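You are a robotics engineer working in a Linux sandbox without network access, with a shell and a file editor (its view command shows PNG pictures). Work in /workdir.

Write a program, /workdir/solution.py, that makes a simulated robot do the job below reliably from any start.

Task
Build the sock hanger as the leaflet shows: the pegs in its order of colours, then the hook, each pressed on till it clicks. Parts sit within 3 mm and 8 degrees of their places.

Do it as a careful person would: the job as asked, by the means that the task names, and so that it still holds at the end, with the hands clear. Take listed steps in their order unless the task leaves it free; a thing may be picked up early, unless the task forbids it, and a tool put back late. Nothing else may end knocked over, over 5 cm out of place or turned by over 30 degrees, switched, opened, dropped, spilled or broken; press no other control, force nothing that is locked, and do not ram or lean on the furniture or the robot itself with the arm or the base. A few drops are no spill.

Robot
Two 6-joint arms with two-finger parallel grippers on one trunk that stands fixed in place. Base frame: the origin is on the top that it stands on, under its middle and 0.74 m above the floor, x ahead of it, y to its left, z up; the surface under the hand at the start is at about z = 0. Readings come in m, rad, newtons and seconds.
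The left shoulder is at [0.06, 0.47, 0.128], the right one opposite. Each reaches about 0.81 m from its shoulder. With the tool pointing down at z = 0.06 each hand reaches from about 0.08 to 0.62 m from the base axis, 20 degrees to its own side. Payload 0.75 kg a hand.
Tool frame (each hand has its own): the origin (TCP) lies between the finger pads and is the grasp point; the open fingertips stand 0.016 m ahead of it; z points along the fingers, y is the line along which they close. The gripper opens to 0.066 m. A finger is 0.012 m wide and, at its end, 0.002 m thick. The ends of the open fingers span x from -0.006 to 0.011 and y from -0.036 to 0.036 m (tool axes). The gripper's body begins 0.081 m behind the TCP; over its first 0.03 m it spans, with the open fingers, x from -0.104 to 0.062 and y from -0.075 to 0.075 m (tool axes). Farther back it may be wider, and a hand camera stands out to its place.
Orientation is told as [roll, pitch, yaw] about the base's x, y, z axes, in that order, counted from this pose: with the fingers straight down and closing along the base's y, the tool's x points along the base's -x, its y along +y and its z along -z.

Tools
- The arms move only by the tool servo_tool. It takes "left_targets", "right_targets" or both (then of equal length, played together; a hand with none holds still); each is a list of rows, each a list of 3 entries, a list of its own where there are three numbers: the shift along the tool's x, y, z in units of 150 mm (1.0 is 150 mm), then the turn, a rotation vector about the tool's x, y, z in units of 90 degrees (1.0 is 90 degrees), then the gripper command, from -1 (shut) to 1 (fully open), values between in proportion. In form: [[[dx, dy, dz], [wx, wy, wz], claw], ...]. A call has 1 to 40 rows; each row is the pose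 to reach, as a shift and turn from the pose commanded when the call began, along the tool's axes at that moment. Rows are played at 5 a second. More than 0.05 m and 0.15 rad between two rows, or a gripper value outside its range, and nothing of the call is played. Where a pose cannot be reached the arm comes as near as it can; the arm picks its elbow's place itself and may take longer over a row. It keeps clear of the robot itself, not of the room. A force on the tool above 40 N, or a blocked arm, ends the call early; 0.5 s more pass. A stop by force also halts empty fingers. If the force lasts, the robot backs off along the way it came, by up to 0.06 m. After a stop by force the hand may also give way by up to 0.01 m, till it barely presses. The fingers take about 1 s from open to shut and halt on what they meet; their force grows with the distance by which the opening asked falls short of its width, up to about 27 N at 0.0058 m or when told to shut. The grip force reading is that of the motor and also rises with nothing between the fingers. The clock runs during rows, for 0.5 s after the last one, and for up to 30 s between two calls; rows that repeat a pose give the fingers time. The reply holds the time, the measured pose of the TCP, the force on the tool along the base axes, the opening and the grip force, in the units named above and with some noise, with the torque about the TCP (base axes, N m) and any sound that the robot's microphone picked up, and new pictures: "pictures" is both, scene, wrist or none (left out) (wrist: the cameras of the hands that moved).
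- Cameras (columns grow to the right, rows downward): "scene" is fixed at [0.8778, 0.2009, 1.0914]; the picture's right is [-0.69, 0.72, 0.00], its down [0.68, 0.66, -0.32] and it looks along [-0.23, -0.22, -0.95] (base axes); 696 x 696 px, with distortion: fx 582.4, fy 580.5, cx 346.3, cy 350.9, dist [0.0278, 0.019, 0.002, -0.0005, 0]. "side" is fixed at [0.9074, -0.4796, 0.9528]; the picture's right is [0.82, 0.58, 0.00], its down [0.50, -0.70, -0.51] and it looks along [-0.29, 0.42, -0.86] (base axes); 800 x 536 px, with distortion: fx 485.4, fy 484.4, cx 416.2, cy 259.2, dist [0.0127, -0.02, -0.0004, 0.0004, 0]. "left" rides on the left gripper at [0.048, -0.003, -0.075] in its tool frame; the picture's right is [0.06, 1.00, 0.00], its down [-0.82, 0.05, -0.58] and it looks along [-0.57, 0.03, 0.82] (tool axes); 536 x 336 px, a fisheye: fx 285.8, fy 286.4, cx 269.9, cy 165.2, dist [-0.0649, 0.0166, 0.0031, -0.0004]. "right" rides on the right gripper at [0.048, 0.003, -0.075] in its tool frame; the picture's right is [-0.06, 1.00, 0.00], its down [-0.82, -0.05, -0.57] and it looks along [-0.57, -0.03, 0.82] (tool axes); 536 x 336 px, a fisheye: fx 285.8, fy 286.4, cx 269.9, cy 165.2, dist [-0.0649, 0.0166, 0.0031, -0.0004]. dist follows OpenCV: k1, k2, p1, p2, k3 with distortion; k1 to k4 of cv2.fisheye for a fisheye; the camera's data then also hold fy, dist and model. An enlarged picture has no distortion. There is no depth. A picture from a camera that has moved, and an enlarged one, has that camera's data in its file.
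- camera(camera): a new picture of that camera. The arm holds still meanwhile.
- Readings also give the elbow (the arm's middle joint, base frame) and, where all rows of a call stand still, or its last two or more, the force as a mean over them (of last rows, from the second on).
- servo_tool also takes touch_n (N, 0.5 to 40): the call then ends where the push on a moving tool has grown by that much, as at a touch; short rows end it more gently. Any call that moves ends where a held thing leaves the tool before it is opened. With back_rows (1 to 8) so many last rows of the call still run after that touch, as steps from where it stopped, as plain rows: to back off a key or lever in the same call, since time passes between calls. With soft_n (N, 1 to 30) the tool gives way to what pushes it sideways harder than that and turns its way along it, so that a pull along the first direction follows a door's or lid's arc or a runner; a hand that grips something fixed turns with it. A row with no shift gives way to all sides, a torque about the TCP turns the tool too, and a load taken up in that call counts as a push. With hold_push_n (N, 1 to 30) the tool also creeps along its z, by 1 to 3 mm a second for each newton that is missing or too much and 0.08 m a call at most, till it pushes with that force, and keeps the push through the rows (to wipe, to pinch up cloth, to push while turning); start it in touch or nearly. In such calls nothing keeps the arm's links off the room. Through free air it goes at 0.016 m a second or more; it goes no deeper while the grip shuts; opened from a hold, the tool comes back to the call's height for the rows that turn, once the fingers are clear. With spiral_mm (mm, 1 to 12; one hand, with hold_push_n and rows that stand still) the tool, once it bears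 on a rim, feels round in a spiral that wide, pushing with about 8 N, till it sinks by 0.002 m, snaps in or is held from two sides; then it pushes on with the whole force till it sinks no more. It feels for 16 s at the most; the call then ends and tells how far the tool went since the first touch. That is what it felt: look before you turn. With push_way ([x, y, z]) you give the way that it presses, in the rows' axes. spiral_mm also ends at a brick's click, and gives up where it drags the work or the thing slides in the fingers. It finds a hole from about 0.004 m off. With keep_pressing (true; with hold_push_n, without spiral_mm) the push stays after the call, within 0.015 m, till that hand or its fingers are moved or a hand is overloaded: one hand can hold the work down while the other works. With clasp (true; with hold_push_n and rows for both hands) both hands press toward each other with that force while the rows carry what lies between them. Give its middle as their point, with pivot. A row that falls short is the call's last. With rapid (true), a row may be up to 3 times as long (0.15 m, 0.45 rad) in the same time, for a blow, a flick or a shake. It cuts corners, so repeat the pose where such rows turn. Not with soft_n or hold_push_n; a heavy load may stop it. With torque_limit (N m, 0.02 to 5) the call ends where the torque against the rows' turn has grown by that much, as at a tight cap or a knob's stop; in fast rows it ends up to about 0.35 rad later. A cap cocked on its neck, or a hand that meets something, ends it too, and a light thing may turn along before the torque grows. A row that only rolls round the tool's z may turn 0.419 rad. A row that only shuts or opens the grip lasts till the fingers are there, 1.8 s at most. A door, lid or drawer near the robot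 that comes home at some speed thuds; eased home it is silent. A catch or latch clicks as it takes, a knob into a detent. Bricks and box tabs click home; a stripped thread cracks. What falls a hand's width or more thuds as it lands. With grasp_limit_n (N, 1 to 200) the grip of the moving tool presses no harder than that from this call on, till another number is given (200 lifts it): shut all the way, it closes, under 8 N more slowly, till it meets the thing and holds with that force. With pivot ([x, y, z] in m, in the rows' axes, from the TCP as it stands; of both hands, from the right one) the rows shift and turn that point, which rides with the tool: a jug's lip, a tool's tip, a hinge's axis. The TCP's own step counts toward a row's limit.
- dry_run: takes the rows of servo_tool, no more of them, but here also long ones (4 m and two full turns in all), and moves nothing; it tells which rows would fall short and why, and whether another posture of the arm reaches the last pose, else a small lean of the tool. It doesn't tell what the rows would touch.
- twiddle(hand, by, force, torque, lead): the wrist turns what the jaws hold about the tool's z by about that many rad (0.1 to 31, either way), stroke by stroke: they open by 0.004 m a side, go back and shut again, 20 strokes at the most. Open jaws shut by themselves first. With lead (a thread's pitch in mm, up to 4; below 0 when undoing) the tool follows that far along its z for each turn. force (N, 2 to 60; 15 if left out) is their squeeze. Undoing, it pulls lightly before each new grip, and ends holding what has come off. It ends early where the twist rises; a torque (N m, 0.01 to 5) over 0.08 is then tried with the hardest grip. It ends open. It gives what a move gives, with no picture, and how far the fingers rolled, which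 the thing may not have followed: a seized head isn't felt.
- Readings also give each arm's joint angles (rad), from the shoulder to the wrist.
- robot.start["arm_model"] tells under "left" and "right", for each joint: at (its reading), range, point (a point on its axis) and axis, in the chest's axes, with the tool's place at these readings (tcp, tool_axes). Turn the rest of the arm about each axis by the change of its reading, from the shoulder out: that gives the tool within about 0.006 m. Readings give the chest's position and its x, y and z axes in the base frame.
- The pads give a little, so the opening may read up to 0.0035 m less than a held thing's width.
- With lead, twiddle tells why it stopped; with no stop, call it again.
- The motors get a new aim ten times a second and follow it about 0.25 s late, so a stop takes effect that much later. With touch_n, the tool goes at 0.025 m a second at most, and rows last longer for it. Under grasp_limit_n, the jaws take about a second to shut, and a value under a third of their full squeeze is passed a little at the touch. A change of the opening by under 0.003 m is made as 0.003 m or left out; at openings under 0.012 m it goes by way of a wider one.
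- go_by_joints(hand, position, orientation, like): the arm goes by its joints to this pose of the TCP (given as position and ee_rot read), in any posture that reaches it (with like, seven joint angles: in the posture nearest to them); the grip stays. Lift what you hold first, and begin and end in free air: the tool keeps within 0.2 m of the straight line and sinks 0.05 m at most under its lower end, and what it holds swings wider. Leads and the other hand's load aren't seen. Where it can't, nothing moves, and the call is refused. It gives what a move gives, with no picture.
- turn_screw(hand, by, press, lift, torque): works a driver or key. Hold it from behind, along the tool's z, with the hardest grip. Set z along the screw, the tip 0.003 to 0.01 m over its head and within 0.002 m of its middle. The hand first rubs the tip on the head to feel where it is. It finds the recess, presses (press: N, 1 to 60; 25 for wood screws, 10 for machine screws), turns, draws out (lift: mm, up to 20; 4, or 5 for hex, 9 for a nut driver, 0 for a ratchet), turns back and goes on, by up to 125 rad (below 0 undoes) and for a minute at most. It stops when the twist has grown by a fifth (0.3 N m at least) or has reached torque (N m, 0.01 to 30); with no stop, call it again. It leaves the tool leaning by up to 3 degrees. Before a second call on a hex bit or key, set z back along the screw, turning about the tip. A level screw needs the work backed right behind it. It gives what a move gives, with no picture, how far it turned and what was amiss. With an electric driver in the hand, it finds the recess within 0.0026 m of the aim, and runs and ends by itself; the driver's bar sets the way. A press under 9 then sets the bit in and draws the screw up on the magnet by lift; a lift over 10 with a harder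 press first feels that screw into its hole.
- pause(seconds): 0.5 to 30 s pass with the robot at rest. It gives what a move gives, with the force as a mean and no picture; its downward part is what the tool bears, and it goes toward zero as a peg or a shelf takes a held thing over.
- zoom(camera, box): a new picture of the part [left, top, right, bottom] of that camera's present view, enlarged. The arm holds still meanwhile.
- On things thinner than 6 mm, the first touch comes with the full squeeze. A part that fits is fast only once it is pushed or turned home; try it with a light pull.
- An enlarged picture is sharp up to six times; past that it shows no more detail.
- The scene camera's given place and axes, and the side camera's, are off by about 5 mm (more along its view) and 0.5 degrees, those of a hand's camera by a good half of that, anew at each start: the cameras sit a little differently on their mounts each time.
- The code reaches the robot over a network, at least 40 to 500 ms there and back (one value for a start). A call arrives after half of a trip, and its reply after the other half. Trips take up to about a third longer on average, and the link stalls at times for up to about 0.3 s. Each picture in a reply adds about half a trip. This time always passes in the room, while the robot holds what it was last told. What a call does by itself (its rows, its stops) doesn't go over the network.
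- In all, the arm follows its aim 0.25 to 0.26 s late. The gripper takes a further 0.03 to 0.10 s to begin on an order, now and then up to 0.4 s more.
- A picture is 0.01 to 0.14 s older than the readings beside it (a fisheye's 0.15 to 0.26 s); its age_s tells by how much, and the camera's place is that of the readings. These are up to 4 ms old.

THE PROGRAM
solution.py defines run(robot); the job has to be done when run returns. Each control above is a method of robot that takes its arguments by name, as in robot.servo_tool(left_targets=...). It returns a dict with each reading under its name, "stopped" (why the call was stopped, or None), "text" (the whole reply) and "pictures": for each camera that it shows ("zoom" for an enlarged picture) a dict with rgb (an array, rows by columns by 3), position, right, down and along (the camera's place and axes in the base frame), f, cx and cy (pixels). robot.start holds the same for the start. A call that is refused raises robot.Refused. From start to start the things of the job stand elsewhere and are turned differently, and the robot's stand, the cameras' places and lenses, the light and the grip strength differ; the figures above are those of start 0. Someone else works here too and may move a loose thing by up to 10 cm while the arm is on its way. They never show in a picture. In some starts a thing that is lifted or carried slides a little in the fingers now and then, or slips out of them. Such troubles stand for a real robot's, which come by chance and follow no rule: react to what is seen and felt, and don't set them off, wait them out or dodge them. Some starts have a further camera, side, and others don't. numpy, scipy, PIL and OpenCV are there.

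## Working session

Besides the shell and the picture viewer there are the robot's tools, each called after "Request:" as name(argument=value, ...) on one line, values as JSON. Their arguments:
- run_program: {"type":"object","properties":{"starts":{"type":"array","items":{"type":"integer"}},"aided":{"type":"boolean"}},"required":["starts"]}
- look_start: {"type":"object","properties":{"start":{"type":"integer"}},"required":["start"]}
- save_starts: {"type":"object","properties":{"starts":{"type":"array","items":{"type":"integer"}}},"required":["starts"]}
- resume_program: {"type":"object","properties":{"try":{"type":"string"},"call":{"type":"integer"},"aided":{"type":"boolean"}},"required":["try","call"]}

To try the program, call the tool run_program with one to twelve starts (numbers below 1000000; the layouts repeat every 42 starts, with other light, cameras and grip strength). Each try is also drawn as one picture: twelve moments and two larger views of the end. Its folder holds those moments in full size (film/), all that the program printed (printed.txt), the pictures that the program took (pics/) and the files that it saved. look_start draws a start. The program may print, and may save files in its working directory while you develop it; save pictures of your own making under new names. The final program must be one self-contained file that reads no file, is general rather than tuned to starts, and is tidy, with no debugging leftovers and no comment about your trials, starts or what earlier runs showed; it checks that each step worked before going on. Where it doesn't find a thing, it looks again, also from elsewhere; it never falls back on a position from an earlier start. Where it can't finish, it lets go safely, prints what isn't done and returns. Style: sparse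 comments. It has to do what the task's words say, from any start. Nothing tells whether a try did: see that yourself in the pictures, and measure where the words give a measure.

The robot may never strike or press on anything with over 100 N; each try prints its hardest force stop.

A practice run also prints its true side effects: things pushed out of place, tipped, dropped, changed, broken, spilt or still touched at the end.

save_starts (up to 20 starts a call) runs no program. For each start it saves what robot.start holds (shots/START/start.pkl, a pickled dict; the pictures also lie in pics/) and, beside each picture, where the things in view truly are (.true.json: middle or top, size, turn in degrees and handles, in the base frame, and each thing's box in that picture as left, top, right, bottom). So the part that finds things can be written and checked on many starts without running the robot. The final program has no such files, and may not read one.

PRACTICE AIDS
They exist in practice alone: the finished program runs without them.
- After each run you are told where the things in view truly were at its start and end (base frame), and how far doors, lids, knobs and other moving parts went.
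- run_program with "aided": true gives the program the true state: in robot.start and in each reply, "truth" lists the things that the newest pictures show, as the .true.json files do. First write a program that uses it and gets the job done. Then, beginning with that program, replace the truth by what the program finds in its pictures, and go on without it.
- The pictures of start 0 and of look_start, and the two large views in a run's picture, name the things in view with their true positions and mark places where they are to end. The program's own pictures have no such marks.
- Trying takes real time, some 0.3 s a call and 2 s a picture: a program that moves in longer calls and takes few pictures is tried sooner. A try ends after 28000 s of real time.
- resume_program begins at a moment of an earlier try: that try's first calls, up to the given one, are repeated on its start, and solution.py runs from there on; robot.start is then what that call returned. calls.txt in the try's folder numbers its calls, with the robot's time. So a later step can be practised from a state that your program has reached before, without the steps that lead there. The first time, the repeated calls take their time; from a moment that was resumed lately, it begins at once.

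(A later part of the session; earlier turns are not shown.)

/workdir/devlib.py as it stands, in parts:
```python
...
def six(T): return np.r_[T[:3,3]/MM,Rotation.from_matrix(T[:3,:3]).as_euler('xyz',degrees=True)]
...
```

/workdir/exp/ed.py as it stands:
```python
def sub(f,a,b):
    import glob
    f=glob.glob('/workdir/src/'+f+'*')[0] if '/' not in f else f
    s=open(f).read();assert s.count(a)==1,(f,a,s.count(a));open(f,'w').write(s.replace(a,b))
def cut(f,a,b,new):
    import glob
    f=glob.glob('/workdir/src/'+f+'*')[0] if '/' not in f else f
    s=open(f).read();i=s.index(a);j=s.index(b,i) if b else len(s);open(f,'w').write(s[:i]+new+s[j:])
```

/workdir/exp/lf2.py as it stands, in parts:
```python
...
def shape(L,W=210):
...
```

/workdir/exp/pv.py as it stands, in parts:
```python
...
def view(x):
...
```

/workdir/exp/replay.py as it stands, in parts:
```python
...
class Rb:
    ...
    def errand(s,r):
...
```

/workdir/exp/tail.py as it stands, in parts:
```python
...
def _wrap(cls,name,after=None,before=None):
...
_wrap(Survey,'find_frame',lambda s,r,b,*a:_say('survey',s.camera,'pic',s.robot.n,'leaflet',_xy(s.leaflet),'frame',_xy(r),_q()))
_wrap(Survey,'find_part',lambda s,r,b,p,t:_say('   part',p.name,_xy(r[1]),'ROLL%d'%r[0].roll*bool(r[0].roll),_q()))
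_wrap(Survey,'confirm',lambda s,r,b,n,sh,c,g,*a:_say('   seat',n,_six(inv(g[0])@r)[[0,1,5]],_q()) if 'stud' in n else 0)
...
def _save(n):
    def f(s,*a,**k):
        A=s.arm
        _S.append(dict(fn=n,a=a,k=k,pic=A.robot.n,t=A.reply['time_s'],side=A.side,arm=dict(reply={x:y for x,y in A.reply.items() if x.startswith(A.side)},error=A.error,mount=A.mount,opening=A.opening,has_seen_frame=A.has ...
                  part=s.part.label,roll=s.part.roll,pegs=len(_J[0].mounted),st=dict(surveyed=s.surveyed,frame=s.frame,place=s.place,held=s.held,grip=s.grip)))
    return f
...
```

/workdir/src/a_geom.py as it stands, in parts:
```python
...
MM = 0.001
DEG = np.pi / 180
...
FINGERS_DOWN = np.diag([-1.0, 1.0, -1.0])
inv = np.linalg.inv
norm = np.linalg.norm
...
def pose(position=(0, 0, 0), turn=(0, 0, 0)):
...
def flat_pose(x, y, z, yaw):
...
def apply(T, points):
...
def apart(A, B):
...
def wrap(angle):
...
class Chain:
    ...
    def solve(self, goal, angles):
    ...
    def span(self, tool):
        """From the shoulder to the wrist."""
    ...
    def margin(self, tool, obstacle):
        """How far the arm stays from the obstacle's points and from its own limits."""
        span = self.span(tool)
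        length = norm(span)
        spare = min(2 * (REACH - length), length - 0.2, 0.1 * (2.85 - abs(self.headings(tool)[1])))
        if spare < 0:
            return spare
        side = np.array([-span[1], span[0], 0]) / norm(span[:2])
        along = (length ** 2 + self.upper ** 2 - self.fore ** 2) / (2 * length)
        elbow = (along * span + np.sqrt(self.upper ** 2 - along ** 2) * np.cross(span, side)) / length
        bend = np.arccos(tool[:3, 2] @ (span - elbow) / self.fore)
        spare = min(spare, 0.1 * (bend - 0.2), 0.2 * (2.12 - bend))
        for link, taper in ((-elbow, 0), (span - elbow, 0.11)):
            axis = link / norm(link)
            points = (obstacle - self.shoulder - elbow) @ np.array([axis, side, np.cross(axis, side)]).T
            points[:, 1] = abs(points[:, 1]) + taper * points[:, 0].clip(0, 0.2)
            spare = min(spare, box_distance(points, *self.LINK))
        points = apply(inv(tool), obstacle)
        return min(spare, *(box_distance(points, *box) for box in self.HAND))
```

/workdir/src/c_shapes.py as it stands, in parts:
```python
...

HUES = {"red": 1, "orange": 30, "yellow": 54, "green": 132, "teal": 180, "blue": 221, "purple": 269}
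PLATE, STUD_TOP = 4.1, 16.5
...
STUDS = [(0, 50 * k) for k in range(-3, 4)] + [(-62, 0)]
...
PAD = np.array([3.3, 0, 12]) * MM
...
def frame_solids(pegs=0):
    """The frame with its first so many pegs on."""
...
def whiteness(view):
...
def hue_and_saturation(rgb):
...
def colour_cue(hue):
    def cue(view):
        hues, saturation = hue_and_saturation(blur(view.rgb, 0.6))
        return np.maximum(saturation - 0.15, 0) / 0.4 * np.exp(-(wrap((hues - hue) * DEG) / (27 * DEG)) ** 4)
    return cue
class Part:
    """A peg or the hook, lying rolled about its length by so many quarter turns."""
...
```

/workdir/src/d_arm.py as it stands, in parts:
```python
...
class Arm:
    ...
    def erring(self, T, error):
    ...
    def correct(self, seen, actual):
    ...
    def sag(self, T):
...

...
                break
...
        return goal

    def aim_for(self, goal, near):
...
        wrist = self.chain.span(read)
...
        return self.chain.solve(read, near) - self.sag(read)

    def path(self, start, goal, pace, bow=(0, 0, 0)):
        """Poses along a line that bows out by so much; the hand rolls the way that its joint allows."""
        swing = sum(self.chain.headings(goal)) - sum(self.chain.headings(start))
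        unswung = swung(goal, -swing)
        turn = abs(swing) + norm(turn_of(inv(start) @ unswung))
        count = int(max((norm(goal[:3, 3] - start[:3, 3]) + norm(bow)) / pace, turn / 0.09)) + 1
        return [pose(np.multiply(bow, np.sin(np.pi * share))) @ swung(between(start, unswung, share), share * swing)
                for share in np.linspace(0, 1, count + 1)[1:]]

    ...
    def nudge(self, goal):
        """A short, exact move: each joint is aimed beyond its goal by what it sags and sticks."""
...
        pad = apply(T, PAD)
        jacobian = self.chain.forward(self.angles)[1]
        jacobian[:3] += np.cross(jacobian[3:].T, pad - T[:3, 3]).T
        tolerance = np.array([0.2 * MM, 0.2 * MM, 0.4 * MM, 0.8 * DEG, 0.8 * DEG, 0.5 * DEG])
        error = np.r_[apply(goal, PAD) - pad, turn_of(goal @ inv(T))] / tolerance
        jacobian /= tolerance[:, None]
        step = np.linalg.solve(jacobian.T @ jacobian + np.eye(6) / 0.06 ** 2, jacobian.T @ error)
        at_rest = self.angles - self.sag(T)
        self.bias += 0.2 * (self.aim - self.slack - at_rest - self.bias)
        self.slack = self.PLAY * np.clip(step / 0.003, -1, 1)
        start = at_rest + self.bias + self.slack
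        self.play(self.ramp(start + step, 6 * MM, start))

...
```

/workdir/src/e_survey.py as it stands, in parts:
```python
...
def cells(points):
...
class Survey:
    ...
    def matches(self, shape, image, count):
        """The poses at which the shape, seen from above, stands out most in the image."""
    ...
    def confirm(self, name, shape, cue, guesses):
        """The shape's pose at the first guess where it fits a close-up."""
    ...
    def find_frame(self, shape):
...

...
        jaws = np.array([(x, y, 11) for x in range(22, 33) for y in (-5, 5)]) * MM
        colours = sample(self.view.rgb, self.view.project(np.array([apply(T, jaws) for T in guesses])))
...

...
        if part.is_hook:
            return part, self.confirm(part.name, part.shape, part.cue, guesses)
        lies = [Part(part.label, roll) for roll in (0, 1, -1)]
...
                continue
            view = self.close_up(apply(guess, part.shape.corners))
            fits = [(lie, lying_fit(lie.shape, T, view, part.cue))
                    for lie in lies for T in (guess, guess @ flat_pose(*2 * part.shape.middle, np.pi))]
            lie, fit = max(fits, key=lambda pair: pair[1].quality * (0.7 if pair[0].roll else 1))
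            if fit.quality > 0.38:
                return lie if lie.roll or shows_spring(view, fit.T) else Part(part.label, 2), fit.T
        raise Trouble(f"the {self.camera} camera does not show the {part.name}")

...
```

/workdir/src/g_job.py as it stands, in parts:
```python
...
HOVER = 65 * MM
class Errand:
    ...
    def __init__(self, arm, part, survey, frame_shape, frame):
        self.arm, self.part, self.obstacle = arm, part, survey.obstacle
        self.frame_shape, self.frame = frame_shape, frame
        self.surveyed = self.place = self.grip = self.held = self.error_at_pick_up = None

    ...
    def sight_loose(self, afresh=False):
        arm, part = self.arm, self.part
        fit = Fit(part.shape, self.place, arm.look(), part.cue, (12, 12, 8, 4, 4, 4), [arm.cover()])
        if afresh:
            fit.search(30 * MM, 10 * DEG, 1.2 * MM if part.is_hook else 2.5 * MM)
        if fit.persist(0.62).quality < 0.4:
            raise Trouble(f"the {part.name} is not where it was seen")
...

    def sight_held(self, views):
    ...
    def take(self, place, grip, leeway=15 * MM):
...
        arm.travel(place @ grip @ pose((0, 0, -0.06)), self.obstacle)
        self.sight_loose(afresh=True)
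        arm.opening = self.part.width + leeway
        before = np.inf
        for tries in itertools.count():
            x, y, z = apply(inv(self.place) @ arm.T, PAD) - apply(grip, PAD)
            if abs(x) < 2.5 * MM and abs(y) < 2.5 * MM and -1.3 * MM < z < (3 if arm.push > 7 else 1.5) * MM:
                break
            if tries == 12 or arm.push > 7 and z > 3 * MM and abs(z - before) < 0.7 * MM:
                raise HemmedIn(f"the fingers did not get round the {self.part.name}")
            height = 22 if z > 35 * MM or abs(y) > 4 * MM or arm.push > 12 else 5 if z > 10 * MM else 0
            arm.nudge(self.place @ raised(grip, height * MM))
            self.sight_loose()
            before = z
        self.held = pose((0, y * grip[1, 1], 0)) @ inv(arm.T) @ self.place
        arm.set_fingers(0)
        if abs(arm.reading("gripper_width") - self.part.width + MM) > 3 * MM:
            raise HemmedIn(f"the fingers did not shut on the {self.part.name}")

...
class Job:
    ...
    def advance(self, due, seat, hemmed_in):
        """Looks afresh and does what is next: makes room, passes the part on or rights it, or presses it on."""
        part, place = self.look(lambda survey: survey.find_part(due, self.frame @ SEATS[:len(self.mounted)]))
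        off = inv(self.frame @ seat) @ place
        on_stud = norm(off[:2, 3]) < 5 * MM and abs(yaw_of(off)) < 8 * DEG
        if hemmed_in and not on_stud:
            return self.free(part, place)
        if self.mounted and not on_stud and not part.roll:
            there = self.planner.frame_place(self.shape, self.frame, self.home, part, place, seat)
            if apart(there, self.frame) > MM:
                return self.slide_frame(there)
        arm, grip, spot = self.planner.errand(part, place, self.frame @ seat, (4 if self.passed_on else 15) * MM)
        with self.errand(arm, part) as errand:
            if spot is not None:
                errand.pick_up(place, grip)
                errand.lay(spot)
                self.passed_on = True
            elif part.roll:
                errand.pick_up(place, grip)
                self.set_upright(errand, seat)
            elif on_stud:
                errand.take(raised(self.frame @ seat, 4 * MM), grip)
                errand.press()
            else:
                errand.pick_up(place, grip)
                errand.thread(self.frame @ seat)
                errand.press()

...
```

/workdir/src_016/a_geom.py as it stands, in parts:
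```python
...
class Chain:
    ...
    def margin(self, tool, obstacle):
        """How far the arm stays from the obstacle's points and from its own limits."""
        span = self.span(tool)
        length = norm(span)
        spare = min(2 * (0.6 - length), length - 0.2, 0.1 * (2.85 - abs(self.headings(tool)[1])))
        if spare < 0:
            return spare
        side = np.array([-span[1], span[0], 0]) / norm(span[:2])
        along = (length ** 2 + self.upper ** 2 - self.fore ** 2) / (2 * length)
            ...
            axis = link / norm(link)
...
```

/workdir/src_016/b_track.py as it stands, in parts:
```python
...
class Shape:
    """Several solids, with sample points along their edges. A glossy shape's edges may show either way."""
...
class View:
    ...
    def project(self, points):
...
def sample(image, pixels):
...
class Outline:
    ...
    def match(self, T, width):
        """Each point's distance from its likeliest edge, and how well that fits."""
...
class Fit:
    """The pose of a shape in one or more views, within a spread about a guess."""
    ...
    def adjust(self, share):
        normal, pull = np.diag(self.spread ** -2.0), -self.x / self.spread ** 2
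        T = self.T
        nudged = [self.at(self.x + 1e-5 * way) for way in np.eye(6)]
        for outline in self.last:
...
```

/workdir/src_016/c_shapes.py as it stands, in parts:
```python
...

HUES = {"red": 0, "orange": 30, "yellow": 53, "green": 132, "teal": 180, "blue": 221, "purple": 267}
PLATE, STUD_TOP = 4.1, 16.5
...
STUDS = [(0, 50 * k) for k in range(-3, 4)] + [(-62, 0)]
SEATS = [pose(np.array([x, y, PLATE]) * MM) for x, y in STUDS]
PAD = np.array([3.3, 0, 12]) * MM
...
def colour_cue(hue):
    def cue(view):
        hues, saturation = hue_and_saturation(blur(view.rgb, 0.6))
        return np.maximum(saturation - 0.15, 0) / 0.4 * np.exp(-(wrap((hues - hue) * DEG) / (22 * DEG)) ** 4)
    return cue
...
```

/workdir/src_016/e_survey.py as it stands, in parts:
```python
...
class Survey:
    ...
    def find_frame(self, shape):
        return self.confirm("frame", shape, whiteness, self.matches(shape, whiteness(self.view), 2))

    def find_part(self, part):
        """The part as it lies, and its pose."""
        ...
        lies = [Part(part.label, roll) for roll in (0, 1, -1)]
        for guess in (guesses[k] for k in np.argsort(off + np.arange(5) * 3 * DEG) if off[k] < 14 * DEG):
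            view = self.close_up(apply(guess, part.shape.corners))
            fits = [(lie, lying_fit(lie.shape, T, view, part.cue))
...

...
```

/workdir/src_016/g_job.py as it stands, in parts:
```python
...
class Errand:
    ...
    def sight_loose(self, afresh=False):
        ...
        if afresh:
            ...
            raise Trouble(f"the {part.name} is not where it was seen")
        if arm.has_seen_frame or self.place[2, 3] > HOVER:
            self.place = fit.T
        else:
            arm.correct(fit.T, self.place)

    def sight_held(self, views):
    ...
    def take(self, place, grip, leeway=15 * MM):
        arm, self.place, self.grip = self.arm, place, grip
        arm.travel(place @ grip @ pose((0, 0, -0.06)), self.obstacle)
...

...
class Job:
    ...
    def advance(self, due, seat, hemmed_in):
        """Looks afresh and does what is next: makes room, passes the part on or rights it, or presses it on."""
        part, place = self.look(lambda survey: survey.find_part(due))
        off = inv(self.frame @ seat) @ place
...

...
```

```bash
cd /workdir && cat > exp/e1.py <<'E'
from ed import sub,cut
sub('c',"(22 * DEG)) ** 4)","(27 * DEG)) ** 4)")
sub('c','"yellow": 53','"yellow": 54')
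sub('c','"red": 0,','"red": 1,')
sub('c','"purple": 267','"purple": 269')
cut('e',"    def find_part(self, part):","        lies = [Part(",'''    def of_colour(self, label, guesses):
        """The guesses at which a peg's jaws have this colour rather than another, the likeliest first."""
        jaws = np.array([(x, y, 11) for x in range(22, 33) for y in (-5, 5)]) * MM
        colours = sample(self.view.rgb, self.view.project(np.array([apply(T, jaws) for T in guesses])))
        (hues,), (saturations,) = hue_and_saturation([np.median(colours, 1)])
        off = {name: abs(wrap((hues - hue) * DEG)) for name, hue in HUES.items()}
        likely = (off[label] <= 1.2 * np.min(list(off.values()), 0)) & (saturations > 0.15)
        return [guesses[k] for k in np.argsort(off[label] + np.arange(len(guesses)) * 3 * DEG) if likely[k]]

    def find_part(self, part, taken):
        """The part as it lies, and its pose, which is none of those taken."""
        guesses = self.matches(part.shape, part.cue(self.view), 6)
        if part.is_hook:
            return part, self.confirm(part.name, part.shape, part.cue, guesses)
''')
sub('e',"""        for guess in (guesses[k] for k in np.argsort(off + np.arange(5) * 3 * DEG) if off[k] < 14 * DEG):
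""","""        for guess in self.of_colour(part.label, guesses):
            if any(apart(guess, seat) < 12 * MM for seat in taken):
                continue
""")
sub('g',"survey.find_part(due))","survey.find_part(due, self.frame @ SEATS[:len(self.mounted)]))")
sub('c',"SEATS = [pose(np.array([x, y, PLATE]) * MM) for x, y in STUDS]","SEATS = np.array([pose(np.array([x, y, PLATE]) * MM) for x, y in STUDS])")
sub('e',"""        return self.confirm("frame", shape, whiteness, self.matches(shape, whiteness(self.view), 2))""",
"""        guesses = self.matches(Shape(frame_solids()), whiteness(self.view), 3)
        return self.confirm("frame", shape, whiteness, guesses)""")
cut('d',"    def aim_for(self","    def path(",'''    def within_reach(self, goal):
        """The goal, leant about the pads as far as it takes to keep the elbow bent."""
        pad = apply(goal, PAD)
        for _ in range(60):
            x, y, z = self.chain.span(self.erring(goal, -self.error))
            if norm((x, y, z)) < REACH:
                break
            goal = pose(pad, (y * DEG, -x * DEG, 0)) @ pose(-pad) @ goal
        return goal

    def aim_for(self, goal, near):
        read = self.erring(self.within_reach(goal), -self.error)
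        wrist = self.chain.span(read)
        read[:3, 3] -= wrist * max(0, 1 - REACH / norm(wrist))
        return self.chain.solve(read, near) - self.sag(read)

''')
sub('d',"""        T = self.T
        pad = apply(T, PAD)""","""        T, goal = self.T, self.within_reach(goal)
        pad = apply(T, PAD)""")
sub('a',"2 * (0.6 - length)","2 * (REACH - length)")
sub('a',"FINGERS_DOWN =","REACH = 0.6  # from shoulder to wrist\nFINGERS_DOWN =")
sub('g',"""        if arm.has_seen_frame or self.place[2, 3] > HOVER:
            self.place = fit.T
        else:
            arm.correct(fit.T, self.place)
""","""        seen = inv(arm.T) @ fit.T
        if not arm.has_seen_frame and self.surveyed[2, 3] < HOVER:
            arm.correct(fit.T, self.surveyed)
            if norm(arm.error[1, :2]) > 7 * DEG:  # then it is the part that is tilted
                arm.error[1, :2] = 0
        self.place = arm.T @ seen
""")
sub('g',"self.place = self.grip = self.held","self.surveyed = self.place = self.grip = self.held")
sub('g',"arm, self.place, self.grip = self.arm, place, grip","arm, self.surveyed, self.place, self.grip = self.arm, place, place, grip")
sub('/workdir/exp/tail.py',"_wrap(Survey,'find_part',lambda s,r,b,p:","_wrap(Survey,'find_part',lambda s,r,b,p,t:")
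sub('/workdir/exp/tail.py',"st=dict(frame=s.frame,","st=dict(surveyed=s.surveyed,frame=s.frame,")
E
./py exp/e1.py && ./mk && cat > exp/allsurv.py <<'E'
# replays the wide survey pictures of finished runs: are the first guesses near what was found?
from replay import *
import re,sys
for run in sorted(sum((glob.glob('runs/'+p+'*') for p in sys.argv[1:]),[])):
    R=Rb(run[5:]);L=open(run+'/log.txt').read().split('\n');out=[];seen=set()
    for a,b in zip(L,L[1:]):
        m=re.match(r'survey (\w+) pic (\d+) .*frame \((\S+) (\S+) (\S+)\)',a);p=re.match(r'   part (\w+).*?\((\S+) (\S+) (\S+)\)',b)
        if not(m and p) or p[1] in seen:continue
        seen.add(p[1]);R.n=int(m[2])-3;S=Survey(R,m[1])
        F=S.matches(Shape(frame_solids()),whiteness(S.view),1)[0]
        df=np.hypot(F[0,3]*1e3-float(m[3]),F[1,3]*1e3-float(m[4]))
        part=Part(p[1]);G=S.matches(part.shape,part.cue(S.view),6)
        if not part.is_hook:G=S.of_colour(p[1],G)
        T=flat_pose(float(p[2])*MM,float(p[3])*MM,0,float(p[4])*DEG)
        d=[norm(apply(g,part.shape.middle)-apply(T,part.shape.middle))*1e3 for g in G]
        out.append('%s f%.0f %s'%(p[1][0],df,'%d/%d:%.0f'%(np.argmin(d),len(d),min(d)) if d else 'NONE'))
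    print(run[5:],' | '.join(out),flush=True)
E
time ./py exp/allsurv.py 013 016_start60 016_start2
```

```text
013_start100 r f1 0/1:2 | o f1 0/2:4 | y f0 0/4:2 | g f1 0/1:0 | t f1 0/2:5 | b f0 0/1:1 | p f1 0/1:7 | h f1 0/6:6
013_start102 r f3 0/1:3 | o f1 0/1:1 | y f3 0/4:4 | g f1 0/1:3 | t f3 0/1:4 | b f2 0/2:4 | p f2 0/1:1 | h f1 0/6:2
013_start122 r f1 0/1:1 | o f1 0/1:6 | y f1 0/5:1 | g f2 0/1:3 | t f3 0/3:5 | b f1 0/1:0 | p f1 0/1:7 | h f2 0/6:6
013_start85 r f1 0/1:1 | o f1 0/1:3 | y f3 0/4:3 | g f1 0/1:1 | t f3 0/1:3 | b f3 0/2:1 | p f3 0/1:3 | h f3 0/6:4
013_start87 r f2 0/1:1 | o f1 0/1:3 | y f1 0/4:2 | g f2 0/1:2 | t f2 0/1:5 | b f1 0/1:1 | p f1 0/1:4 | h f1 0/6:5
013_start88 r f3 0/1:1 | o f2 0/1:4 | y f2 0/3:2 | g f1 0/1:2 | t f2 0/2:5 | b f1 0/1:1 | p f1 0/1:5 | h f1 0/6:6
013_start89 r f1 0/1:2 | o f1 0/1:2 | y f0 0/5:2 | g f1 0/1:2 | t f1 0/1:3 | b f2 0/2:3 | p f0 0/1:3 | h f1 0/6:3
013_start91 r f1 0/1:1 | o f2 0/1:3 | y f2 0/4:4 | g f2 0/1:2 | t f2 0/1:2 | b f1 0/1:3 | p f2 0/1:2 | h f2 0/6:6
013_start93 r f3 0/1:4 | o f2 0/2:3 | y f2 0/3:4 | g f2 0/1:2 | t f1 0/2:4 | b f2 0/2:3 | p f2 0/1:5 | h f1 0/6:5
013_start96 r f2 0/1:1 | o f3 0/1:4 | y f2 0/3:1 | g f3 0/1:1 | t f2 0/2:5 | b f0 0/1:1 | p f2 0/1:4 | h f0 0/6:6
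013_start98 r f3 0/1:1 | o f1 0/1:3 | y f3 0/3:1 | g f1 0/1:0 | t f1 0/2:3 | b f1 0/1:1 | p f2 0/2:5 | h f0 0/6:5
013_start99 r f2 0/1:2 | o f3 0/1:2 | y f0 0/3:4 | g f1 0/1:3 | t f3 0/1:4 | b f0 0/2:3 | p f1 0/1:2 | h f1 0/6:5
016_start2 r f2 0/1:1 | o f2 0/2:3 | y f1 0/2:2 | g f1 0/1:1
016_start60 r f1 0/1:4 | o f3 0/3:2 | y f1 0/2:4 | g f2 0/1:3 | t f2 0/1:2 | b f3 0/2:4
real	3m45.821s
user	3m37.499s
sys	0m10.325s
```

```bash
cd /workdir; cat > exp/t1.py <<'E'
from replay import *
R=Rb('016_start60')
for cam,n in(('scene',494),('side',497)):
    R.n=n;S=Survey(R,cam);print(cam,[six(T)[[0,1,5]] for T in S.matches(Shape(frame_solids()),whiteness(S.view),1)])
    p=Part('purple');print([six(T)[[0,1,5]] for T in S.of_colour('purple',S.matches(p.shape,p.cue(S.view),6))])
import devlib
Q=[]
pe=Fit.persist
def f(s,*a,**k):r=pe(s,*a,**k);Q.append(r.quality);return r
Fit.persist=f
for run in sorted(glob.glob('runs/013*'))[::2]:
    R=Rb(run[5:]);out=[]
    for r in R.S:
        if r['fn']=='sight_loose' and r['k'].get('afresh') and r['part']!='hook':
            E=R.errand(r);E.surveyed=E.place
            try:E.sight_loose(True)
            except Trouble:pass
            out.append('%s%.0f'%(r['part'][0],100*Q[-1]))
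    print(run,*out,flush=True)
E
time ./py exp/t1.py
```

```text
scene [array([497.49,  21.12,  -1.51])]
[array([519.74, 308.88, -33.75])]
side [array([ 209.99, -217.75,  122.52])]
[array([519.26, 302.25, -22.5 ]), array([ 548.93,  332.93, -135.  ]), array([529.26, 261.75,  22.5 ]), array([524.  , 257.23,  90.  ]), array([ 564.93,  326.93, -135.  ])]
runs/013_start100 r80 o80 o79 y77 g73 g63 t81 b63 b80 p78
runs/013_start122 r77 r76 o89 o82 y80 g83 y83 t83 b84 b30 b81 p80 y79
runs/013_start87 r68 o83 o79 o79 y70 o77 g79 g76 g74 g83 g78 t80 b67 b69 p76
runs/013_start89 r82 o82 o89 o81 y80 g78 g86 t78 b87 b71 p75
runs/013_start93 r80 o82 o82 o79 y84 o81 g67 g81 t80 b69 b83 p80 t79
runs/013_start98 r79 o81 o81 y83 o81 g74 g77 t79 b71 b81 p79
real	0m26.160s
user	0m25.741s
sys	0m0.441s
```

```bash
cd /workdir && grep TROUBLE runs/013_start122/log.txt | cut -c1-120; cat > exp/t1.py <<'E'
from replay import *
from PIL import Image
R=Rb('016_start60')
R.n=497;S=Survey(R,'side');sh=Shape(frame_solids());G=S.matches(sh,whiteness(S.view),3);print([six(T)[[0,1,5]] for T in G])
a=np.uint8(np.clip(sample(whiteness(S.view),S.pixels)*150,0,255));a=cv2.cvtColor(a,cv2.COLOR_GRAY2RGB)
for T in G+[flat_pose(.497,.02,0,0)]:
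    for p in cells(apply(T,sh.points[::10])):cv2.circle(a,(int(p[0]),int(p[1])),0,(255,0,0))
Image.fromarray(cv2.resize(a,None,fx=1.4,fy=1.4).transpose(1,0,2)).save('v/p.png')
E
./py exp/t1.py
```

```text
TROUBLE in pick_up the red peg slid in the fingers q 45 85
TROUBLE in confirm the scene camera does not show the green peg q 36 27 36 31
TROUBLE in sight_loose the blue peg is not where it was seen q 26 26 26 25 26 25 25 28 26 25 26 28 27 26 23 30 14 25 25 
[array([ 209.99, -217.75,  122.52]), array([503.49,  23.12,  -1.51]), array([192.86, 184.31, -71.09])]
```

View /workdir/v/p.png

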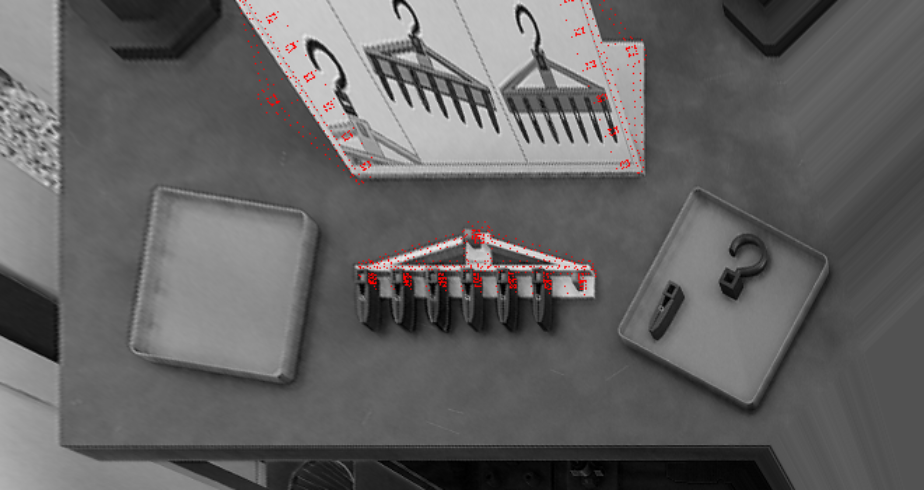

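```bash
cd /workdir && cat > exp/e1.py <<'E'
from ed import sub,cut
sub('e',"""        plan = sample(image, self.pixels)
""","""        plan = sample(image, self.pixels)
        plan[~self.table] = np.median(plan[self.table])
""")
E
./py exp/e1.py && ./py exp/t1.py && ./mk && cp -r src src_017; cat exp/sm.py
```

```text
[array([503.49,  23.12,  -1.51]), array([130.44, 245.5 ,  89.24]), array([315.17, 263.78, -74.12])]
import sys,glob,re
import numpy as np
for d in sorted(sum((glob.glob('runs/'+a+'*') for a in sys.argv[1:]),[])):
    L=open(d+'/log.txt').read().split('\n');o=[];cur=None;seats=[];
    nums=lambda s:[float(x) for x in re.findall(r'-?\d+\.?\d*',s)]
    for l in L:
        if l.startswith('PLAN'):
            w=l.split()
            if w[1]=='slide':v=nums(l);cur=dict(n='S%d,%d'%(v[3]-v[0],v[4]-v[1]))
            else:cur=dict(n=w[1][:2]+('R' if 'right' in l else 'L')+re.search(r'lean (\S+)',l)[1]+('>' if 'relay' in l else '')+('(%s)'%w[-1] if int(w[-1][1:])<14 else ''))
            cur.update(l=0,f=0,x='',F=0);o.append(cur)
        elif l.startswith('   loose'):cur['l']+=1
        elif l.startswith('   frame'):
            cur['f']+=1;h=nums(l.split('held')[1])[:3]
            cur['h']=' slid%d/%d'%(np.hypot(*h[:2]),h[2]) if abs(h[2])>6 or np.hypot(*h[:2])>4 else ''
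        elif l.startswith('   bear'):cur['F']=max(cur['F'],nums(l.split('F[')[1])[2])
        elif l.startswith('   seat'):seats.append(nums(l.split('[')[1])[:3]+nums(l)[-1:])
        elif l.startswith('TROUBLE') and cur:cur['x']+=' !'+l.split()[2]
        elif 'leant' in l and cur:cur['x']+=' LEANT'
        elif l.startswith('   end') and '>' in cur['n']:cur['x']+=' z%d'%nums(l)[2]
    s=np.abs(seats) if seats else np.zeros((1,4))
    print(d[5:],'seat max %.1f %.1f %.1f q%d'%(*s.max(0)[:3],s[:,3].min()),' | '.join('%s %d/%d'%(c['n'],c['l'],c['f'])+(' %dN'%c['F'] if c['F'] else '')+c.get('h','')+c['x'] for c in o))
```

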